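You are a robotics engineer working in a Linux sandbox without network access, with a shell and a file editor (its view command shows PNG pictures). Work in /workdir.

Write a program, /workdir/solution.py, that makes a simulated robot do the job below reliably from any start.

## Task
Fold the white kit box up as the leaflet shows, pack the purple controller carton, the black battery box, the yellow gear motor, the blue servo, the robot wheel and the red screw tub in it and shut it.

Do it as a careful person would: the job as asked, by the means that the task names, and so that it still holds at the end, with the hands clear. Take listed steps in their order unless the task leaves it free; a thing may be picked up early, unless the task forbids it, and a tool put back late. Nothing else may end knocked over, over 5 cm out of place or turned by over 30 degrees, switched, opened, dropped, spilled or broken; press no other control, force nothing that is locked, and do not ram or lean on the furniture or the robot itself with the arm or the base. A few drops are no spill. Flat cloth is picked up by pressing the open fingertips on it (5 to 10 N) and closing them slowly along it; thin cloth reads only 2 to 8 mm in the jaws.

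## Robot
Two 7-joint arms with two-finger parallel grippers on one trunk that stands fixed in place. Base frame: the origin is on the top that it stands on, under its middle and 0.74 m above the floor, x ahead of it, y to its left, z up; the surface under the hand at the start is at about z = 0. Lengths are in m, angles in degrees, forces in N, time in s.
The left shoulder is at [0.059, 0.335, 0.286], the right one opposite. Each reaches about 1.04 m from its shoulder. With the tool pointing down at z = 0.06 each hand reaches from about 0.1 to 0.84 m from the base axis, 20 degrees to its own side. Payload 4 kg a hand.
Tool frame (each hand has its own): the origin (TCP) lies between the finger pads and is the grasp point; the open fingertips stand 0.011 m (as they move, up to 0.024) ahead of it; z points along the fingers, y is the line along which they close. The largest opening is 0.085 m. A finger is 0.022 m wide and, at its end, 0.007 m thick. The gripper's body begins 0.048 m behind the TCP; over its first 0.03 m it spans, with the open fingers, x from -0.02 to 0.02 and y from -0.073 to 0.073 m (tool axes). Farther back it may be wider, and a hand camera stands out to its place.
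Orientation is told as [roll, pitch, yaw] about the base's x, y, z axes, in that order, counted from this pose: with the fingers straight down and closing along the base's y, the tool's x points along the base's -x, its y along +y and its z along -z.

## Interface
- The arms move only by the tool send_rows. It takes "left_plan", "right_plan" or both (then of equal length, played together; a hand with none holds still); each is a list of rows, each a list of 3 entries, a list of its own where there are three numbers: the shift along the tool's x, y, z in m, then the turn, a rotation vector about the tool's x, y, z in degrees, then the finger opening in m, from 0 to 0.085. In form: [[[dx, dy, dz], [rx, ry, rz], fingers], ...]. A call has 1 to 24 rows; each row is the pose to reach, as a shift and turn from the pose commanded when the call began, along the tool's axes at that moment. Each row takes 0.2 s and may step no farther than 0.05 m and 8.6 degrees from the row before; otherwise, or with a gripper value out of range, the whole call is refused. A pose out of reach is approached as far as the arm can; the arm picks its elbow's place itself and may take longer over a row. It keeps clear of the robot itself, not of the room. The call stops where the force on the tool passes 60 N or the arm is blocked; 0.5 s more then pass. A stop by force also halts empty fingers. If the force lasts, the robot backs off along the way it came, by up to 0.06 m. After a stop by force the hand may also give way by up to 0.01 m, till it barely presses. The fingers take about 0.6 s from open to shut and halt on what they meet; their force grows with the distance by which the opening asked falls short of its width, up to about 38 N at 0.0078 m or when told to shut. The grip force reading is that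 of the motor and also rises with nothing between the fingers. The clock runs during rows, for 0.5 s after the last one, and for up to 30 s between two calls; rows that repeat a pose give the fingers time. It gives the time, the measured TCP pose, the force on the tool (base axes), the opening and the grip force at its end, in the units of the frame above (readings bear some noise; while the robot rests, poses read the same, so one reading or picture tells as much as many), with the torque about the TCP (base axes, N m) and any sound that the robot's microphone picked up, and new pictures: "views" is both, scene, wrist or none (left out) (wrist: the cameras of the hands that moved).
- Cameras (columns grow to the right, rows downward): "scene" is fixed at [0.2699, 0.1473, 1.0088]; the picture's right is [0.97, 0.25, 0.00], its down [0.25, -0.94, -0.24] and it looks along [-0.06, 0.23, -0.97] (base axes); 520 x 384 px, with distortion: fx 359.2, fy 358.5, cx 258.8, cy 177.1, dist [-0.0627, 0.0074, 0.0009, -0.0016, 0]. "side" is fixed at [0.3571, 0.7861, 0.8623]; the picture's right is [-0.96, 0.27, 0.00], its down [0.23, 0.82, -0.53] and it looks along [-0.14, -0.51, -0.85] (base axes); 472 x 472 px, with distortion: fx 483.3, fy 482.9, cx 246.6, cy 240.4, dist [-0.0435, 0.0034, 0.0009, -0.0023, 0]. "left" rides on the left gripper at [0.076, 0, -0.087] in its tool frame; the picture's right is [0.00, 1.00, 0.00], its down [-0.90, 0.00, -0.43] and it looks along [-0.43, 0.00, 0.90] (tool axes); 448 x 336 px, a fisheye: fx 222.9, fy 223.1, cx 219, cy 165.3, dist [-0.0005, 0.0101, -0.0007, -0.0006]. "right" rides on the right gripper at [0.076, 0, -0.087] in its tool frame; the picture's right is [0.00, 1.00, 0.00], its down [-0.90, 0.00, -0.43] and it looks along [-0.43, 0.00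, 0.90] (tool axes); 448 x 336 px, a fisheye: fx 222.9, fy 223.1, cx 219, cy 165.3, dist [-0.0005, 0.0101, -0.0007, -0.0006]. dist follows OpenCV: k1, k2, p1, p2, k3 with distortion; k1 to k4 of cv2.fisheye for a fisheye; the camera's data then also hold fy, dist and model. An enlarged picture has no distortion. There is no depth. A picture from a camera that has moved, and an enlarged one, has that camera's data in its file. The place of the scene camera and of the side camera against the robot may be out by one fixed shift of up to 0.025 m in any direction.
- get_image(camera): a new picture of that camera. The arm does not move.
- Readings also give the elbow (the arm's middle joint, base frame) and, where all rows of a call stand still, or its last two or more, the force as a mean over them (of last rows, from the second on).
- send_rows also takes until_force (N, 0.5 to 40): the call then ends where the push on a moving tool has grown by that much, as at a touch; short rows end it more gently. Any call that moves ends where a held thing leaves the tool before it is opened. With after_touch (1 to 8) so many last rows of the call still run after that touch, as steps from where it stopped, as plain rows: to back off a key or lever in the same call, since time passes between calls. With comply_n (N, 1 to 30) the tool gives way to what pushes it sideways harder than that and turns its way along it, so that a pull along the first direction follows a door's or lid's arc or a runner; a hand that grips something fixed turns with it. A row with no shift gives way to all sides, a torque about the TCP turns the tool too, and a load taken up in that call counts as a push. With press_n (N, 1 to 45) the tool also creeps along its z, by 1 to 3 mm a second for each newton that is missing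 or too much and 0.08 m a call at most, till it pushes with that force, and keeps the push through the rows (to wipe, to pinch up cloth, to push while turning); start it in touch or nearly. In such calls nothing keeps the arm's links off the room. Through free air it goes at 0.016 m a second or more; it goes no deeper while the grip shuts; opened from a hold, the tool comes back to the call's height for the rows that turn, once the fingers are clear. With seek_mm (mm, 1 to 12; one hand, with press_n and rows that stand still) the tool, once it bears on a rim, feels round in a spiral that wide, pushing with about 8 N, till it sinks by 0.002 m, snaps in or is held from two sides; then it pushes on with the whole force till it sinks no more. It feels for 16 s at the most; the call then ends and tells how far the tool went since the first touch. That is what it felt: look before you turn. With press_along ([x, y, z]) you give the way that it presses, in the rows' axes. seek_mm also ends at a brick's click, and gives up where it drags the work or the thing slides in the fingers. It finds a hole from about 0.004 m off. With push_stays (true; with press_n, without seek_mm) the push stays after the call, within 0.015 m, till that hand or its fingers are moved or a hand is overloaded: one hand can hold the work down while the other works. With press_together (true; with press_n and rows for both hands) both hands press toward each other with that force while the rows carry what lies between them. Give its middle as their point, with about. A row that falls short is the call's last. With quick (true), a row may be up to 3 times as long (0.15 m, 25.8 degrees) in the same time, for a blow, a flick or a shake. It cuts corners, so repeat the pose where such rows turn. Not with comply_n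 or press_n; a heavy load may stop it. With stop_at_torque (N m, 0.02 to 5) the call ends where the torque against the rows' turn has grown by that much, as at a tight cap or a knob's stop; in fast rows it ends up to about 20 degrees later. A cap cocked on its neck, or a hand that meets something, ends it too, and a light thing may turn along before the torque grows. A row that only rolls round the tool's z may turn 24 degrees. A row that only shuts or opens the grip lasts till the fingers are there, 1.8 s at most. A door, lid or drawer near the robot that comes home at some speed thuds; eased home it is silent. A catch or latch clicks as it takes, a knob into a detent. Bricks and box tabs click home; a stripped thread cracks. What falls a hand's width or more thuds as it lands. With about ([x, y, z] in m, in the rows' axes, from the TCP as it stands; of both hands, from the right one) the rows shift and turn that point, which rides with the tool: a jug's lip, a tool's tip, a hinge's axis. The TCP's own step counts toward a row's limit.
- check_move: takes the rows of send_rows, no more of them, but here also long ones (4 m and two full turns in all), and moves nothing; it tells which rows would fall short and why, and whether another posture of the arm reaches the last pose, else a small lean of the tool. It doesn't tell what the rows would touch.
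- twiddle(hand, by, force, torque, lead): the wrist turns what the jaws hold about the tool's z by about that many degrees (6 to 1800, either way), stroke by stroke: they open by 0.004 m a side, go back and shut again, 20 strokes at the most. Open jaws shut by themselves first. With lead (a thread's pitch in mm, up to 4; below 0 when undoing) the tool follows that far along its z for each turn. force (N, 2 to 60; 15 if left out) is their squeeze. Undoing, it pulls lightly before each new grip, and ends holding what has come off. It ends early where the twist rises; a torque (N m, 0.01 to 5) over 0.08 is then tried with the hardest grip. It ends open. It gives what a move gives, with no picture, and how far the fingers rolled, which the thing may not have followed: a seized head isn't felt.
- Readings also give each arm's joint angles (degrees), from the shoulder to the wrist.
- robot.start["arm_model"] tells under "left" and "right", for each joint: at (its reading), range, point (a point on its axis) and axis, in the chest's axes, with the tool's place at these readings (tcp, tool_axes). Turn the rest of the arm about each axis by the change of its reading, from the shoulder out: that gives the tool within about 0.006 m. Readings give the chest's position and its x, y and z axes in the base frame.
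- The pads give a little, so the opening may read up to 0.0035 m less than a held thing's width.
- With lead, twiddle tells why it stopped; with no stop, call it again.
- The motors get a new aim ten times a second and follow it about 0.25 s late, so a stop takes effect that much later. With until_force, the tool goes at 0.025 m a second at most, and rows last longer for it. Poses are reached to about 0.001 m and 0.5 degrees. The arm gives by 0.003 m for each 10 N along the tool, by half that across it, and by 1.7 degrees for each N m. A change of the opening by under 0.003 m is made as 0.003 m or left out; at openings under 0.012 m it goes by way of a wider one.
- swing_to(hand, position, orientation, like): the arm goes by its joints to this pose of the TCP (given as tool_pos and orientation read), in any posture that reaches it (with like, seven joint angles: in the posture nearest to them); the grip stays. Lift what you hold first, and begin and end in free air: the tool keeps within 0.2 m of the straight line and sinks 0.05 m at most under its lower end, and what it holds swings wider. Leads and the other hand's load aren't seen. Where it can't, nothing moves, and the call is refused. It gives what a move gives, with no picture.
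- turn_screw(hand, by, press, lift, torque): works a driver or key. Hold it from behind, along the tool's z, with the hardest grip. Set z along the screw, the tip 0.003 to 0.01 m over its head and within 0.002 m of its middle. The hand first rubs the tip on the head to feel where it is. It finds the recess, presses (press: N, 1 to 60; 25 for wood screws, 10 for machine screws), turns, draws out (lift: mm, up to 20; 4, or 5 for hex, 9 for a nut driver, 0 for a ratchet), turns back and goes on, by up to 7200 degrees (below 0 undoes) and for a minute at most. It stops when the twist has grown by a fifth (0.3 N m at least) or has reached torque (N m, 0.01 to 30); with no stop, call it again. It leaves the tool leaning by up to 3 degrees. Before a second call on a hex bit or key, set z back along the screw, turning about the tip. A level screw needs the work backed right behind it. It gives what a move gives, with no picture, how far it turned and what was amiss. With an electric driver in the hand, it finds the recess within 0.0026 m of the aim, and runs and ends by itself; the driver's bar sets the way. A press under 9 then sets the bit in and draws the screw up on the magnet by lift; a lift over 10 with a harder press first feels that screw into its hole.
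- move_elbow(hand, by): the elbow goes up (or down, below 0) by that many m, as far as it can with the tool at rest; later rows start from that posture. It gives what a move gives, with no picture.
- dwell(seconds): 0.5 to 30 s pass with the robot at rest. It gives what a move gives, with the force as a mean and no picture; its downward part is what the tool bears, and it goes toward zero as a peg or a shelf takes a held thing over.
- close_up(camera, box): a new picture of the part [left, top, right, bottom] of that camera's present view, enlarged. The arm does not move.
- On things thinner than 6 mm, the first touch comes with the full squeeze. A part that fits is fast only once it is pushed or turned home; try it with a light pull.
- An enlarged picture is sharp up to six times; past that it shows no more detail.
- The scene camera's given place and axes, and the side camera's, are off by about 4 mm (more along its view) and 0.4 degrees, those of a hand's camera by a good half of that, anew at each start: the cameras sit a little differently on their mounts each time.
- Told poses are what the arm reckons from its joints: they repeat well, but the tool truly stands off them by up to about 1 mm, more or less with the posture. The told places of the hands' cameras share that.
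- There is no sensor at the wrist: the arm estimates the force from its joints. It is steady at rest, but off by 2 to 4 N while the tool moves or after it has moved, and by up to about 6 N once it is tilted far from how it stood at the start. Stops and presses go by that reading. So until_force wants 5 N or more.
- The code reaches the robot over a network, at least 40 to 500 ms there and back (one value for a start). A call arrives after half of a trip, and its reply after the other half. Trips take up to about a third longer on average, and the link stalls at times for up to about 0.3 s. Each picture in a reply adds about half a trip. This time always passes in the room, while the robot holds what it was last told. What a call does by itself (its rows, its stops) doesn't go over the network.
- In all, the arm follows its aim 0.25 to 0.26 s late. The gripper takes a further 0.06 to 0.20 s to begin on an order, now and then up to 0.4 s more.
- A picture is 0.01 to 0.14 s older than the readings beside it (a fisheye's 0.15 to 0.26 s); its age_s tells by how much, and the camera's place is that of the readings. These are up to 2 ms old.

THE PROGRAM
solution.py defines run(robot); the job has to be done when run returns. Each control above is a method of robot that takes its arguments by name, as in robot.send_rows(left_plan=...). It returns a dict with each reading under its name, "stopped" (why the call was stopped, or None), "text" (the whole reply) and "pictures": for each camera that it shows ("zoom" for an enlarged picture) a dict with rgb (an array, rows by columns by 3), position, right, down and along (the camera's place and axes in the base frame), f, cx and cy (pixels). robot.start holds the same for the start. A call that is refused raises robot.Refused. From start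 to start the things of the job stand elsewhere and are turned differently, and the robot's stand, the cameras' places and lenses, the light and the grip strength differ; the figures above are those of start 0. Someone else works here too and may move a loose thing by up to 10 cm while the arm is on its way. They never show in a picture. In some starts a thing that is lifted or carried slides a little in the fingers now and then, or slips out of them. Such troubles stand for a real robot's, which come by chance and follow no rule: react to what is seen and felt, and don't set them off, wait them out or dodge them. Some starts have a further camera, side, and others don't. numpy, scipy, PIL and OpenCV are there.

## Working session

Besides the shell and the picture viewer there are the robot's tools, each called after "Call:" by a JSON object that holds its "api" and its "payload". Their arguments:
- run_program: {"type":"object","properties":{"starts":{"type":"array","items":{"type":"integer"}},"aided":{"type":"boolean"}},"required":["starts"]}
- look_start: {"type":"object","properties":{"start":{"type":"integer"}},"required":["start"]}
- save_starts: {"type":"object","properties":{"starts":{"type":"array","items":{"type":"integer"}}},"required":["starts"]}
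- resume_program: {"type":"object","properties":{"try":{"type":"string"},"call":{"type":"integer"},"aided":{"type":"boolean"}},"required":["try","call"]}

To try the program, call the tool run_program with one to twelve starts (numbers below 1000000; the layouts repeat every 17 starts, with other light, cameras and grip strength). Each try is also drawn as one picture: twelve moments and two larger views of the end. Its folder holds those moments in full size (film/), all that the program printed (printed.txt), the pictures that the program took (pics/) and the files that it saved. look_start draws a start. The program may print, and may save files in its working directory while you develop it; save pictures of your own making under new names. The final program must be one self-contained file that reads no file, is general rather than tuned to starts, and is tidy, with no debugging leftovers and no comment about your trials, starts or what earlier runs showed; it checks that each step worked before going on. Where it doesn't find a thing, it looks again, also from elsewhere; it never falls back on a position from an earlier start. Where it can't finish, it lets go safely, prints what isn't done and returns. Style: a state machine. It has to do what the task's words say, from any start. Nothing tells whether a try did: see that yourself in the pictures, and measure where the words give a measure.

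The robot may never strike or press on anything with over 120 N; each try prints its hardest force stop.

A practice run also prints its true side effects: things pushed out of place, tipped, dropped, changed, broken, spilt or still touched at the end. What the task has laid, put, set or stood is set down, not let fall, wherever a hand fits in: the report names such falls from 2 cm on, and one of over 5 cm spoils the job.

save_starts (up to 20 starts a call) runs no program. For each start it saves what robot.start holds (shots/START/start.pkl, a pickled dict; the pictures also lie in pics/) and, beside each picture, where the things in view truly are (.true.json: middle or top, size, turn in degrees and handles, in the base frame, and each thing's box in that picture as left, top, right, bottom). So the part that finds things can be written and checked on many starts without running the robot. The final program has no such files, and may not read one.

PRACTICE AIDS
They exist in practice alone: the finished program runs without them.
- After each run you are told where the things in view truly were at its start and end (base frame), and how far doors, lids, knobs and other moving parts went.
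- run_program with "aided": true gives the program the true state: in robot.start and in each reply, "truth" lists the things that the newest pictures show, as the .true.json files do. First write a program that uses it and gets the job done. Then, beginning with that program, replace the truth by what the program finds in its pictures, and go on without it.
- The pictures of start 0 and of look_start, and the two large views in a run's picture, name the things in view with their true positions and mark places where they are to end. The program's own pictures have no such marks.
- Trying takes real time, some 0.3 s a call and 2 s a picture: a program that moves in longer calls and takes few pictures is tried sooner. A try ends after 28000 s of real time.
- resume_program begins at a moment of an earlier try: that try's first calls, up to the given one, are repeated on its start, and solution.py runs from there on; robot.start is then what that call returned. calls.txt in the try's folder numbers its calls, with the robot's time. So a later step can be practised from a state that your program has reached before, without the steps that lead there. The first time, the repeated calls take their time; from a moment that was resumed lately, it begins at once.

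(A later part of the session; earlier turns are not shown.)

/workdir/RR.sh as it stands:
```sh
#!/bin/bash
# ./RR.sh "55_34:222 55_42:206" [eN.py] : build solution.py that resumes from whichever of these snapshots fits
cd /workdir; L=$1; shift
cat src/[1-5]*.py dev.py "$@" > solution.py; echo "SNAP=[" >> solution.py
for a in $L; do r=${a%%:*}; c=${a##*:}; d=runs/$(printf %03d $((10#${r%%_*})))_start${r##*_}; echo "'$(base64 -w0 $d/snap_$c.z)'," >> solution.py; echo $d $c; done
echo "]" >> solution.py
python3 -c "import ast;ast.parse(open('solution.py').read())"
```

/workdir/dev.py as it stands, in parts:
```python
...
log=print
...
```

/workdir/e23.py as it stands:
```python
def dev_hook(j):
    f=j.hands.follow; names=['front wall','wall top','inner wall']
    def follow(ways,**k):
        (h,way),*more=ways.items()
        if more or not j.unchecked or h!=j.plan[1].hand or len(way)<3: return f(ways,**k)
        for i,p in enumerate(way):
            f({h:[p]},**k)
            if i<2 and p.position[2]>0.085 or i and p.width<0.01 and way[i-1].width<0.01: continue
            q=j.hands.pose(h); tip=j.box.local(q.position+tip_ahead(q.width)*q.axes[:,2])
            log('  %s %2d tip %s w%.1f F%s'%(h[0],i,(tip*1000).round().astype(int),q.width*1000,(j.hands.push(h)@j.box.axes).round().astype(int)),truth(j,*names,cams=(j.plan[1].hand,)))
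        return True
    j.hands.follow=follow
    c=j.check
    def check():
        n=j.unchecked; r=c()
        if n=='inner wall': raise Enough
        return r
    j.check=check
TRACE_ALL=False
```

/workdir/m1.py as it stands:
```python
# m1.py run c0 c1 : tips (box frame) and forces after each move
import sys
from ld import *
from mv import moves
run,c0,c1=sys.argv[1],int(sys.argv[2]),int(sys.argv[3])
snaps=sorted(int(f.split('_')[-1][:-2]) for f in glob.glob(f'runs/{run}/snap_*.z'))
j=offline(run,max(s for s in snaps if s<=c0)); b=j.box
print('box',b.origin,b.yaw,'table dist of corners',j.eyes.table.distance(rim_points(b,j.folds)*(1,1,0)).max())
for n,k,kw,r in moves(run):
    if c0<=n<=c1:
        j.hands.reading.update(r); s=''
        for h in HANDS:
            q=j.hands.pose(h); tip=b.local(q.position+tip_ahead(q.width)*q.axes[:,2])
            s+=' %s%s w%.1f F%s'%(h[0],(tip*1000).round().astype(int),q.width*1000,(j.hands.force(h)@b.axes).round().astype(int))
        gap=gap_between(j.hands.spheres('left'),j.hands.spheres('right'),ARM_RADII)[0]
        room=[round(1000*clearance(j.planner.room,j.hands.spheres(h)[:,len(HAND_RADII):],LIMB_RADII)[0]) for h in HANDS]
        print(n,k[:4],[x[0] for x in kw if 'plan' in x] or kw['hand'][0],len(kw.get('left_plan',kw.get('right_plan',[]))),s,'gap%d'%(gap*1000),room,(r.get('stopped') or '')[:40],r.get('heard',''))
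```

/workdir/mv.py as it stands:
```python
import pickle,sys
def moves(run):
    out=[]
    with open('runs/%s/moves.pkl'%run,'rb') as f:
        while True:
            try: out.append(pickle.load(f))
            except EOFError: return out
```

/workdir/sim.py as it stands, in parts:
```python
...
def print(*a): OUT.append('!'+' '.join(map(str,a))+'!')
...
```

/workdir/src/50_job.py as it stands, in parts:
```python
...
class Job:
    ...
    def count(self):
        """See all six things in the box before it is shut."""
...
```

```bash
cd /workdir && for a in 68:210 72:165 83:178 90:253 69:156 75:159 70:169; do s=${a%%:*}; c=${a##*:}; echo "== $s"; grep "^FOLD inner" runs/063_start$s/log.txt | head -2| cut -c1-150; python3 m1.py 063_start$s $((c+3)) $((c+8)) | tail -n +2 | cut -c1-125; done
```

```text
== 68
FOLD inner wall t=464 call=202 m11 r z[0.2 0. ] x[-1.  0.] @[ -30 -105] | l z[-0.3 -0.1] x[-0.  1.] @[40 35]
FOLD inner wall t=514 call=224 m9 r z[0.2 0.4] x[ 1.  -0.1] @[-60 -41] | l z[-0.3 -0.1] x[-0.  1.] @[40 35]
213 send ['r'] 3  l[40 35  2] w0.0 F[ 3  0 19] r[-30 -66  48] w47.6 F[ 0 -2  1] gap53 [302, 100]  
214 send ['r'] 20  l[40 35  2] w0.0 F[ 3 -1 20] r[-30 -70  18] w12.4 F[1 4 2] gap53 [302, 96]  
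215 send ['l'] 15  l[ 80 -72  56] w0.0 F[ 0  2 11] r[-30 -74  18] w7.6 F[ 0 -1  3] gap27 [324, 96]  
216 send ['l'] 5  l[ 80 -72  55] w0.0 F[ 1  0 34] r[-30 -74  18] w7.6 F[ 1 -1  3] gap27 [324, 96]  
217 send ['r'] 3  l[ 80 -72  55] w0.0 F[ 1  0 34] r[-30 -73  17] w20.0 F[0 0 1] gap26 [324, 96]  
218 send ['l'] 3  l[ 80 -72  56] w0.0 F[ 1  1 13] r[-30 -73  17] w20.0 F[0 0 1] gap27 [324, 96]  
== 72
FOLD inner wall t=318 call=157 m14 r z[0.2 0. ] x[-1.  0.] @[   0 -105] | l z[-0.1 -0.6] x[ 1. -0.] @[ 0 50]
FOLD inner wall t=368 call=180 m14 r z[0.2 0.4] x[-1.   0.1] @[  0 -41] | l z[-0.1 -0.6] x[ 1. -0.] @[ 0 50]
168 send ['r'] 3  l[ 0 51  4] w0.0 F[ 2 -1 15] r[ -1 -65  48] w47.2 F[ 0 -4  2] gap58 [330, 142]  
169 send ['r'] 20  l[-1 50  4] w0.0 F[ 1 -4 16] r[ -1 -67  18] w15.7 F[0 5 0] gap53 [329, 141]  
170 send ['l'] 18  l[ 79 -71  61] w0.0 F[-3  0 16] r[  0 -72  19] w10.4 F[-3 -1  3] gap52 [303, 141]  
171 send ['l'] 4  l[ 79 -71  60] w0.0 F[-2  2 40] r[  0 -72  19] w10.4 F[-2 -1  3] gap51 [302, 141]  
172 send ['r'] 3  l[ 79 -71  60] w0.0 F[-2  2 40] r[  0 -71  17] w20.3 F[ 0 -3  0] gap52 [302, 141]  
173 send ['l'] 2  l[ 79 -71  61] w0.0 F[-1  0 16] r[  0 -71  17] w20.3 F[ 0 -3  0] gap52 [304, 141]  
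== 83
FOLD inner wall t=341 call=170 m13 r z[0.4 0. ] x[0.9 0. ] @[ -60 -105] | l z[-0.3 -0.1] x[-0.  1.] @[15 45]
FOLD inner wall t=382 call=193 m12 r z[0.4 0.4] x[ 0.9 -0.2] @[-60 -41] | l z[-0.3 -0. ] x[-0.  1.] @[15 45]
181 send ['r'] 3  l[16 46  2] w0.0 F[ 3  0 19] r[-60 -65  50] w46.9 F[-1 -1  3] gap71 [353, 144]  
182 send ['r'] 20  l[16 46  2] w0.0 F[ 2 -1 18] r[-60 -67  20] w14.0 F[1 6 3] gap68 [353, 144]  
183 send ['l'] 16  l[ 80 -70  55] w0.0 F[-1  0  8] r[-60 -72  20] w12.9 F[ 0 -2  4] gap48 [359, 144]  
184 send ['l'] 5  l[ 80 -70  55] w0.0 F[ 1 -1 32] r[-60 -72  20] w12.9 F[ 1 -2  4] gap48 [360, 144]  
185 send ['r'] 3  l[ 80 -70  55] w0.0 F[ 1 -1 32] r[-60 -71  20] w19.6 F[0 0 1] gap48 [360, 145]  
186 send ['l'] 3  l[ 80 -70  55] w0.0 F[ 1  0 10] r[-59 -71  20] w19.6 F[0 0 1] gap48 [360, 145]  
== 90
FOLD inner wall t=557 call=244 m10 l z[-0.4  0. ] x[0.9 0. ] @[  60 -105] | r z[ 0.  -0.1] x[0. 1.] @[-40  35]
FOLD inner wall t=615 call=268 m10 l z[-0.6  0.4] x[0.8 0.3] @[ 30 -41] | r z[ 0.2 -0.4] x[-1.  0.] @[ 0 50]
256 send ['l'] 3  l[ 61 -66  50] w46.8 F[-1 -1  4] r[-39  34   1] w0.0 F[ 0 -1 24] gap65 [265, 99]  
257 send ['l'] 20  l[ 61 -70  20] w12.5 F[0 6 8] r[-39  34   1] w0.0 F[ 0 -2 24] gap73 [245, 99]  
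258 send ['r'] 15  l[ 62 -74  20] w10.5 F[-2 -3  6] r[-80 -72  55] w0.0 F[-1  1 19] gap64 [246, 111]  
259 send ['r'] 4  l[ 62 -74  20] w10.5 F[-2 -3  6] r[-80 -72  55] w0.0 F[ 0 -2 38] gap66 [246, 111]  
260 send ['l'] 3  l[ 62 -73  19] w19.9 F[-1 -2  2] r[-80 -73  54] w0.0 F[ 0 -2 38] gap65 [245, 111]  
261 send ['r'] 3  l[ 62 -73  19] w19.9 F[-1 -2  2] r[-80 -73  55] w0.0 F[ 0 -2 14] gap65 [245, 111]  
== 69
FOLD inner wall t=315 call=148 m11 l z[-0.2  0. ] x[1. 0.] @[  60 -105] | r z[ 0.3 -0. ] x[0. 1.] @[-15  45]
FOLD inner wall t=361 call=170 m10 l z[-0.2  0.4] x[1.  0.1] @[ 30 -41] | r z[ 0.3 -0. ] x[0. 1.] @[-15  45]
159 send ['l'] 3  l[ 59 -64  48] w47.5 F[-2  0  0] r[-15  46   2] w0.0 F[-1  3 25] gap63 [361, 120]  
160 send ['l'] 20  l[ 59 -68  19] w15.2 F[-1  2  7] r[-15  46   1] w0.0 F[-1  4 25] gap64 [335, 120]  
161 send ['r'] 17  l[ 59 -69  19] w14.4 F[-1  1  8] r[-80 -70  54] w0.0 F[ 1  0 12] gap61 [335, 112]  
162 send ['r'] 8  l[ 59 -69  19] w13.7 F[-3 -2  2] r[-81 -69  56] w0.0 F[0 2 2] gap63 [335, 111] stopped in row 8 (right hand
163 send ['l'] 3  l[ 60 -70  17] w20.5 F[-2  1 -1] r[-80 -70  55] w0.0 F[1 0 2] gap63 [335, 111]  
164 send ['r'] 3  l[ 60 -71  17] w20.5 F[-3  0 -1] r[-80 -71  54] w0.0 F[-2  2 14] gap60 [335, 112]  
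== 75
FOLD inner wall t=327 call=151 m9 l z[-0.2  0. ] x[1. 0.] @[  60 -105] | r z[ 0.3 -0.1] x[-0. -1.] @[-15  45]
FOLD inner wall t=419 call=192 m6 l z[-0.2  0.4] x[1.  0.1] @[  0 -41] | r z[ 0.2 -0.3] x[-0.1 -1. ] @[-40  35]
162 send ['l'] 3  l[ 60 -65  49] w47.5 F[ 2 -3  2] r[-15  44   2] w0.0 F[-4  3 24] gap52 [357, 146]  
163 send ['l'] 20  l[ 60 -69  19] w14.0 F[-1  4  6] r[-14  44   2] w0.0 F[-3  2 24] gap58 [331, 146]  
164 send ['r'] 18  l[ 60 -72  19] w12.4 F[0 0 5] r[-82 -72  55] w0.0 F[-1  2 16] gap60 [331, 126]  
165 send ['r'] 7  l[ 61 -72  19] w11.6 F[ 0 -1  1] r[-82 -72  56] w0.0 F[-1  1  4] gap63 [331, 125] stopped in row 7 (right h
166 send ['l'] 3  l[ 60 -72  17] w20.5 F[ 0 -1  1] r[-82 -72  57] w0.0 F[-1  1  4] gap63 [329, 125]  
167 send ['r'] 3  l[ 60 -72  17] w20.5 F[ 1 -1  1] r[-81 -72  55] w0.0 F[-4  3 16] gap58 [330, 126]  
== 70
FOLD inner wall t=320 call=161 m9 l z[-0.4  0. ] x[-0.9  0. ] @[  60 -105] | r z[0.3 0.2] x[-0.  1.] @[-15  45]
172 send ['l'] 3  l[ 60 -65  50] w47.2 F[1 1 1] r[-15  45   3] w0.0 F[-4  0 24] gap58 [325, 136]  
173 send ['l'] 20  l[ 59 -68  21] w15.6 F[3 9 3] r[-14  45   3] w0.0 F[-3  0 23] gap55 [299, 136]  
174 send ['r'] 17  l[ 59 -72  20] w6.4 F[ 0 -2  2] r[-80 -72  55] w0.0 F[ 0 -1 15] gap50 [298, 131]  click, click
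175 send ['r'] 7  l[ 59 -71  20] w6.4 F[ 1 -2  1] r[-80 -72  54] w0.0 F[-3 -1 36] gap53 [298, 131]  
176 send ['l'] 3  l[ 60 -71  20] w20.0 F[ 3 -1  0] r[-80 -72  54] w0.0 F[-2 -2 36] gap53 [298, 130]  
177 send ['r'] 6  l[ 60 -71  20] w20.0 F[ 3 -1  0] r[-80 -72  55] w0.0 F[ 2 -2  9] gap50 [298, 131]  
```

```bash
cd /workdir && cat > q14.py <<'E'
import sys,re,glob,numpy as np
from mv import moves
for d in sorted(sum((glob.glob(f'runs/{n}_*') for n in sys.argv[1:]),[])):
    L=open(d+'/log.txt').read(); M=moves(d[5:]); M={m[0]:m for m in M} if isinstance(M,list) else M
    for m in re.finditer(r'FOLD inner wall[^\n]*? m-?\d+ (\w) (z\[.*?\]).*?@(\[.*?\]).*?LOCK inner wall t=\d+ call=(\d+)(.*?)-> (\w+)',L,re.S):
        h={'l':'left','r':'right'}[m[1]]; c=int(m[4]); out=[]
        for k in range(c+1,c+8):
            if k in M:
                r=M[k][3]; out.append('%s%d:%.1f/%d%s'%(''.join(x[0] for x in M[k][2] if 'plan' in x),len(next(iter(M[k][2].values()))) if M[k][1]=='send_rows' else 0,r[h+'_width']*1000,r[h+'_gripper_force'],'*'*str(r.get('heard','')).count('click')))
        print(d[5:],m[1],m[2],m[3],m[6],*out[1:])
E
cat mv.py | head; python3 q14.py 060 063
```

```text
import pickle,sys
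def moves(run):
    out=[]
    with open('runs/%s/moves.pkl'%run,'rb') as f:
        while True:
            try: out.append(pickle.load(f))
            except EOFError: return out
060_start51 l z[-0.2  0. ] [   0 -120] OK l14:50.0/0 l20:23.0/0 r2:23.0/0 l11:6.5/3 r16:6.5/3 r7:6.5/3**
060_start57 r z[0.4 0. ] [ -60 -120] OK r14:48.4/0 r20:10.1/19 l15:6.5/3** l5:6.5/3 r3:20.0/0 l3:20.0/0
060_start59 l z[-0.2  0. ] [  60 -120] OK l14:48.9/0 l20:6.5/5 r16:6.5/6 r5:6.5/6** l3:20.0/0 r4:20.0/0
060_start61 r z[0.2 0. ] [ -30 -120] OK r14:48.0/0 r20:6.4/3 l1:6.4/3 r1:6.4/3 l15:6.4/3 l4:6.4/4**
060_start62 l z[-0.2  0. ] [  60 -120] FAILED l14:51.2/0 l1:74.1/0 l7:71.3/0 r1:71.3/0 r12:71.3/0
060_start62 l z[0. 0.] [  60 -120] FAILED l14:50.8/0 l1:73.2/0 l7:70.8/0 r1:70.8/0 r12:70.8/0
060_start62 r z[0.2 0. ] [ -30 -120] OK r14:48.0/0 r20:6.4/35 l18:6.4/34 l4:6.4/34 r3:20.0/0** l2:20.0/0
060_start63 r z[0. 0.] [  60 -120] OK r14:46.4/0 r20:6.5/6 l16:6.5/5 l5:6.5/5** r3:19.6/0 l3:19.6/0
060_start64 r z[-0.2  0. ] [  30 -120] OK r14:48.4/0 r20:6.4/33 l16:6.4/5 l5:6.4/6** r3:20.0/0 l3:20.0/0
060_start65 r z[0. 0.] [ -60 -120] OK r14:50.0/0 r20:6.5/2 l15:6.5/2 l4:6.5/3** r3:20.5/0 l2:20.5/0
063_start68 r z[0.2 0. ] [ -30 -105] FAILED r24:54.0/0 r3:47.6/0 r20:12.4/15 l15:7.6/7 l5:7.6/7 r3:20.0/0
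063_start68 r z[0.2 0.4] [-60 -41] OK r1:47.2/0 r21:7.2/7 l15:6.4/2 l4:6.4/3** r3:19.6/0 l3:19.6/0
063_start69 l z[-0.2  0. ] [  60 -105] FAILED l24:54.3/0 l3:47.5/0 l20:15.2/31 r17:14.4/28 r8:13.7/25 l3:20.5/0
063_start69 l z[-0.2  0.4] [ 30 -41] OK l1:47.5/0 l21:6.5/4 r17:6.5/4** r8:6.8/5 l3:20.5/0 r3:20.5/0
063_start70 l z[-0.4  0. ] [  60 -105] OK l24:54.3/0 l3:47.2/0 l20:15.6/23 r17:6.4/5** r7:6.4/5 l3:20.0/0
063_start71 r z[0.4 0. ] [ -30 -105] OK r24:54.0/0 r3:46.4/0 r20:6.4/6 l15:6.4/6** l5:6.4/7 r3:20.0/0
063_start72 r z[0.2 0. ] [   0 -105] FAILED r24:54.1/0 r3:47.2/0 r20:15.7/18 l18:10.4/15 l4:10.4/15 r3:20.3/0
063_start72 r z[0.2 0.4] [  0 -41] OK r1:47.7/0 r21:6.4/2 l18:6.4/3** l4:6.4/3 r3:20.3/0 l2:20.3/0
063_start75 l z[-0.2  0. ] [  60 -105] FAILED l24:54.3/0 l3:47.5/0 l20:14.0/31 r18:12.4/18 r7:11.6/15 l3:20.5/0
063_start75 l z[-0.2  0.4] [  0 -41] FAILED l1:47.3/0 l21:50.8/0 l1:70.7/0 l6:70.7/0 r1:70.7/0 r11:70.7/0
063_start75 l z[-0.2  0.4] [ 60 -41] OK l1:47.3/1 l21:7.6/11 r19:6.7/3** r8:6.5/4 l3:20.5/0 r3:20.5/0
063_start77 l z[0.6 0. ] [ -30 -105] OK l24:54.3/0 l3:46.8/0 l20:6.0/3 r15:6.4/4 r6:6.8/4** l3:20.4/0
063_start83 r z[0.4 0. ] [ -60 -105] FAILED r24:54.9/0 r3:46.9/0 r20:14.0/19 l16:12.9/17 l5:12.9/18 r3:19.6/0
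063_start83 r z[0.4 0.4] [-60 -41] OK r1:47.6/0 r21:9.1/10 l15:6.3/4** l5:6.3/4 r3:20.3/0 l3:20.3/0
063_start84 r z[0.2 0. ] [ -60 -105] OK r24:55.1/0 r3:46.2/0 r20:6.3/2 l15:6.3/3 l4:6.3/3** r3:20.0/0
063_start90 l z[-0.4  0. ] [  60 -105] FAILED l24:55.0/0 l3:46.8/0 l20:12.5/18 r15:10.5/15 r4:10.5/15 l3:19.9/0
063_start90 l z[-0.6  0.4] [ 30 -41] OK l1:47.2/0 l21:9.0/10 r17:6.2/5** r4:6.2/5 l3:19.9/0 r3:19.9/0
```

```bash
cd /workdir
cp src/30_strokes.py /tmp/new30.py; cp src_bak8/30_strokes.py src/30_strokes.py; ./RR.sh "63_83:170" e23.py; cp /tmp/new30.py src/30_strokes.py
```

```text
runs/063_start83 170
```

Call:
{"api": "resume_program", "payload": {"try": "063_start83", "call": 170, "aided": true}}

```text
start 83: the program ran to its end; ended at 389 s after 45 calls; force stops 0; side effects: none; picture: runs/064_start83/film.png
truly, at the start (base frame, m): white kit box middle [0.321, 0.37, 0.001], turned 144.0 degrees; purple controller carton middle [0.617, 0.6, 0.013], turned -147.0 degrees; white kit box inside top [0.32, 0.369, 0.002], turned 144.0 degrees; black battery box middle [0.542, 0.554, 0.013], turned -150.0 degrees; yellow gear motor middle [0.577, 0.665, 0.014], turned -146.0 degrees; blue servo middle [0.503, 0.617, 0.012], turned -149.0 degrees; robot wheel middle [0.536, 0.729, 0.013], turned -145.0 degrees; red screw tub middle [0.462, 0.683, 0.014], turned -148.0 degrees; box leaflet middle [0.44, 0.11, 0.133], turned -129.0 degrees; white kit box wall top middle [0.398, 0.475, 0.001], turned to -0.0 degrees (shut 90.0, open 0.0); white kit box inner wall middle [0.414, 0.498, 0.001], turned to -0.0 degrees (shut 90.0, open 0.0); white kit box front wall middle [0.381, 0.452, 0.001], turned to -0.0 degrees (shut 90.0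, open 0.0); white kit box left lid wing middle [0.298, 0.137, 0.001], turned to 0.0 degrees (shut 90.0, open 0.0); white kit box left front ear middle [0.484, 0.377, 0.001], turned to -0.0 degrees (shut 90.0, open 0.0); white kit box right front ear middle [0.278, 0.527, 0.001], turned to -0.0 degrees (shut 90.0, open 0.0); white kit box left back ear middle [0.365, 0.214, 0.001], turned to 0.0 degrees (shut 90.0, open 0.0)
truly, at the end (base frame, m): white kit box middle [0.267, 0.448, 0.001], turned 64.0 degrees; purple controller carton middle [0.617, 0.6, 0.013], turned -147.0 degrees; white kit box inside top [0.266, 0.449, 0.002], turned 64.0 degrees; black battery box middle [0.542, 0.554, 0.013], turned -150.0 degrees; yellow gear motor middle [0.577, 0.665, 0.014], turned -146.0 degrees; blue servo middle [0.503, 0.617, 0.012], turned -149.0 degrees; robot wheel middle [0.536, 0.729, 0.013], turned -145.0 degrees; red screw tub middle [0.462, 0.683, 0.014], turned -148.0 degrees; white kit box wall top middle [0.332, 0.416, 0.055], turned to 75.9 degrees (shut 90.0, open 0.0); white kit box right front ear middle [0.364, 0.481, 0.028], turned to 89.6 degrees (shut 90.0, open 0.0); white kit box inner wall middle [0.328, 0.418, 0.029], turned to 98.6 degrees (shut 90.0, open 0.0); white kit box front wall middle [0.334, 0.415, 0.028], turned to 89.4 degrees (shut 90.0, open 0.0); white kit box left side middle [0.222, 0.357, 0.028], turned to 88.6 degrees (shut 90.0, open 0.0); white kit box right side middle [0.312, 0.539, 0.028], turned to 88.7 degrees (shut 90.0, open 0.0); white kit box left back ear middle [0.171, 0.414, 0.028], turned to 91.4 degrees (shut 90.0, open 0.0); white kit box right back ear middle [0.236, 0.545, 0.028], turned to 93.1 degrees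 (shut 90.0, open 0.0)
truly, parts that move: white kit box wall top turns from 90 (shut) to 0 (open) degrees: -0 at the start, -0.1 to 102.6 on the way, 75.9 at the end; white kit box inner wall turns from 90 (shut) to 0 (open) degrees: -0 at the start, -0.1 to 98.6 on the way, 98.6 at the end; white kit box front wall turns from 90 (shut) to 0 (open) degrees: -0 at the start, -0 to 90.7 on the way, 89.4 at the end; white kit box left lid wing turns from 90 (shut) to 0 (open) degrees: 0 at the start, 0 to 0.1 on the way, 0.1 at the end; white kit box left front ear turns from 90 (shut) to 0 (open) degrees: -0 at the start, -72.1 to 172 on the way, 89.6 at the end; white kit box right front ear turns from 90 (shut) to 0 (open) degrees: -0 at the start, -75 to 172 on the way, 89.6 at the end; white kit box left back ear turns from 90 (shut) to 0 (open) degrees: 0 at the start, -75.6 to 172 on the way, 91.4 at the end; white kit box back wall turns from 90 (shut) to 0 (open) degrees: -0 at the start, -0.7 to 0.4 on the way, 0.3 at the end
```

```bash
cd /workdir && cut -c1-150 runs/064_start83/log.txt; ./RR.sh "63_83:170" e23.py
```

```text
FOLD inner wall t=342 call=170 m13 r z[0.4 0. ] x[0.9 0. ] @[ -60 -120] | l z[-0.3 -0.1] x[-0.  1.] @[15 45]
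     rilesc seen box 265,448,63 d0.7 err -0.5,-2.5,0.2 iw=15/7
     ri seen box 264,448,63 d1.1 err -0.7,-2.1,0.4 
LOCK inner wall t=354 call=178 
  r  2 tip [ -59 -120   78] w28.7 F[-2  0  0] fw=57 wt=42 iw=9 box 0.7,2.1,-0.4 t0
  r  3 tip [ -59 -100   78] w50.4 F[-1  0  0] fw=75 wt=47 iw=10 box 0.7,2.1,-0.4 t0
  r  4 tip [-60 -87  72] w64.8 F[-1  0  0] fw=90 wt=52 iw=12 box 0.7,2.1,-0.4 t0
  r  5 tip [-59 -77  61] w65.1 F[-2  0 -1] fw=91 wt=68 iw=17 box 0.7,2.1,-0.4 t0
  r  6 tip [-58 -71  55] w64.0 F[-2 -2 -4] fw=91 wt=74 iw=21 box 0.7,2.1,-0.4 t0
  r  7 tip [-59 -64  50] w47.6 F[-1 -1  0] fw=90 wt=89 iw=17 box 0.7,2.1,-0.4 t0
  r  0 tip [-59 -59  49] w38.1 F[-1  0 -1] fw=90 wt=91 iw=16 box 0.7,2.1,-0.4 t0
  r  1 tip [-59 -59  30] w35.3 F[ 0 -2 -2] fw=90 wt=103 iw=33 box 0.7,2.1,-0.4 t0
  r  2 tip [-59 -65  22] w25.9 F[-1 -1 -1] fw=90 wt=103 iw=52 box 0.7,2.1,-0.4 t0
  r  3 tip [-59 -66  21] w17.1 F[-2 -2  0] fw=89 wt=99 iw=64 box 0.7,2.1,-0.4 t0
  r  4 tip [-59 -69  21] w11.5 F[-1 -3 -1] fw=89 wt=79 iw=93 box 1.2,1.2,0.6 t0
CHECK inner wall t=387 call=210 
     leriscsi seen box 269,446,63 d0.7 err 0.2,-3.0,-0.2 wt=86/76 lfe=98/90
   -> FAILED fw=92/? wt=86/? iw=96/? pinch None moved 3,0  votes [-24700 -13545  -8638      0]
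ENOUGH
runs/063_start83 170
```

Call:
{"api": "resume_program", "payload": {"try": "063_start83", "call": 170, "aided": true}}

```text
start 83: the program ran to its end; ended at 391 s after 42 calls; force stops 0; side effects: none; picture: runs/065_start83/film.png
truly, at the start (base frame, m): white kit box middle [0.321, 0.37, 0.001], turned 144.0 degrees; purple controller carton middle [0.617, 0.6, 0.013], turned -147.0 degrees; white kit box inside top [0.32, 0.369, 0.002], turned 144.0 degrees; black battery box middle [0.542, 0.554, 0.013], turned -150.0 degrees; yellow gear motor middle [0.577, 0.665, 0.014], turned -146.0 degrees; blue servo middle [0.503, 0.617, 0.012], turned -149.0 degrees; robot wheel middle [0.536, 0.729, 0.013], turned -145.0 degrees; red screw tub middle [0.462, 0.683, 0.014], turned -148.0 degrees; box leaflet middle [0.44, 0.11, 0.133], turned -129.0 degrees; white kit box wall top middle [0.398, 0.475, 0.001], turned to -0.0 degrees (shut 90.0, open 0.0); white kit box inner wall middle [0.414, 0.498, 0.001], turned to -0.0 degrees (shut 90.0, open 0.0); white kit box front wall middle [0.381, 0.452, 0.001], turned to -0.0 degrees (shut 90.0, open 0.0); white kit box left lid wing middle [0.298, 0.137, 0.001], turned to 0.0 degrees (shut 90.0, open 0.0); white kit box left front ear middle [0.484, 0.377, 0.001], turned to -0.0 degrees (shut 90.0, open 0.0); white kit box right front ear middle [0.278, 0.527, 0.001], turned to -0.0 degrees (shut 90.0, open 0.0); white kit box left back ear middle [0.365, 0.214, 0.001], turned to 0.0 degrees (shut 90.0, open 0.0)
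truly, at the end (base frame, m): white kit box middle [0.263, 0.45, 0.001], turned 64.0 degrees; purple controller carton middle [0.617, 0.6, 0.013], turned -147.0 degrees; white kit box inside top [0.262, 0.45, 0.002], turned 64.0 degrees; black battery box middle [0.542, 0.554, 0.013], turned -150.0 degrees; yellow gear motor middle [0.577, 0.665, 0.014], turned -146.0 degrees; blue servo middle [0.503, 0.617, 0.012], turned -149.0 degrees; robot wheel middle [0.536, 0.729, 0.013], turned -145.0 degrees; red screw tub middle [0.462, 0.683, 0.014], turned -148.0 degrees; white kit box wall top middle [0.328, 0.418, 0.054], turned to 93.0 degrees (shut 90.0, open 0.0); white kit box right front ear middle [0.36, 0.482, 0.028], turned to 89.6 degrees (shut 90.0, open 0.0); white kit box inner wall middle [0.326, 0.419, 0.028], turned to 86.2 degrees (shut 90.0, open 0.0); white kit box front wall middle [0.331, 0.417, 0.028], turned to 89.5 degrees (shut 90.0, open 0.0); white kit box left side middle [0.219, 0.359, 0.028], turned to 89.5 degrees (shut 90.0, open 0.0); white kit box right side middle [0.308, 0.54, 0.028], turned to 89.5 degrees (shut 90.0, open 0.0); white kit box left back ear middle [0.167, 0.416, 0.028], turned to 91.4 degrees (shut 90.0, open 0.0); white kit box right back ear middle [0.232, 0.546, 0.028], turned to 93.1 degrees (shut 90.0, open 0.0)
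truly, parts that move: white kit box wall top turns from 90 (shut) to 0 (open) degrees: -0 at the start, -0 to 102.8 on the way, 93 at the end; white kit box inner wall turns from 90 (shut) to 0 (open) degrees: -0 at the start, -0 to 97 on the way, 86.2 at the end; white kit box front wall turns from 90 (shut) to 0 (open) degrees: -0 at the start, -0 to 90.5 on the way, 89.5 at the end; white kit box left lid wing turns from 90 (shut) to 0 (open) degrees: 0 at the start, 0 to 0 on the way, 0 at the end; white kit box left front ear turns from 90 (shut) to 0 (open) degrees: -0 at the start, -0 to 100.1 on the way, 89.6 at the end; white kit box right front ear turns from 90 (shut) to 0 (open) degrees: -0 at the start, -0 to 92.9 on the way, 89.6 at the end; white kit box left back ear turns from 90 (shut) to 0 (open) degrees: 0 at the start, 0 to 91.4 on the way, 91.4 at the end; white kit box right back ear turns from 90 (shut) to 0 (open) degrees: 93.1 at the start, 93.1 to 93.1 on the way, 93.1 at the end
```

```bash
cd /workdir && cut -c1-150 runs/065_start83/log.txt
```

```text
FOLD inner wall t=342 call=170 m13 r z[0.4 0. ] x[0.9 0. ] @[ -60 -105] | l z[-0.3 -0.1] x[-0.  1.] @[15 45]
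     rilesc seen box 263,448,63 d0.8 err -0.6,-1.2,0.5 iw=16/7
     ri seen box 263,448,63 d1.1 err -0.6,-1.4,0.7 
LOCK inner wall t=354 call=178 
  r  6 tip [-61 -77  68] w62.3 F[ 2  0 -1] fw=87 wt=64 iw=16 box 0.6,1.4,-0.7 t0
  r  7 tip [-60 -73  51] w62.3 F[ 2  0 -2] fw=90 wt=86 iw=19 box 0.6,1.4,-0.7 t0
  r  8 tip [-61 -66  51] w46.9 F[ 3  0 -2] fw=89 wt=90 iw=16 box 0.6,1.4,-0.7 t0
  r  0 tip [-61 -60  49] w38.1 F[ 3  0 -2] fw=90 wt=92 iw=16 box 0.6,1.4,-0.7 t0
  r  1 tip [-60 -60  29] w35.3 F[ 2 -1 -2] fw=90 wt=103 iw=33 box 0.6,1.4,-0.7 t0
  r  2 tip [-61 -65  21] w25.9 F[ 2 -1 -1] fw=90 wt=103 iw=52 box 0.6,1.4,-0.7 t0
  r  3 tip [-61 -66  20] w17.5 F[ 2 -2 -1] fw=89 wt=99 iw=64 box 0.6,1.4,-0.7 t0
  r  4 tip [-60 -70  21] w11.5 F[ 1 -2 -2] fw=89 wt=78 iw=94 box 1.1,0.5,0.3 t0
   sound click, click
CHECK inner wall t=390 call=208 
     leriscsi seen box 265,448,63 d0.7 err -0.4,-2.7,-0.1 wt=85/93 iw=95/86 lfe=98/90
   -> OK fw=91/90 wt=90/93 iw=90/86 pinch None moved 1,0  votes [-25367 -14270  -9325      0]
ENOUGH
```

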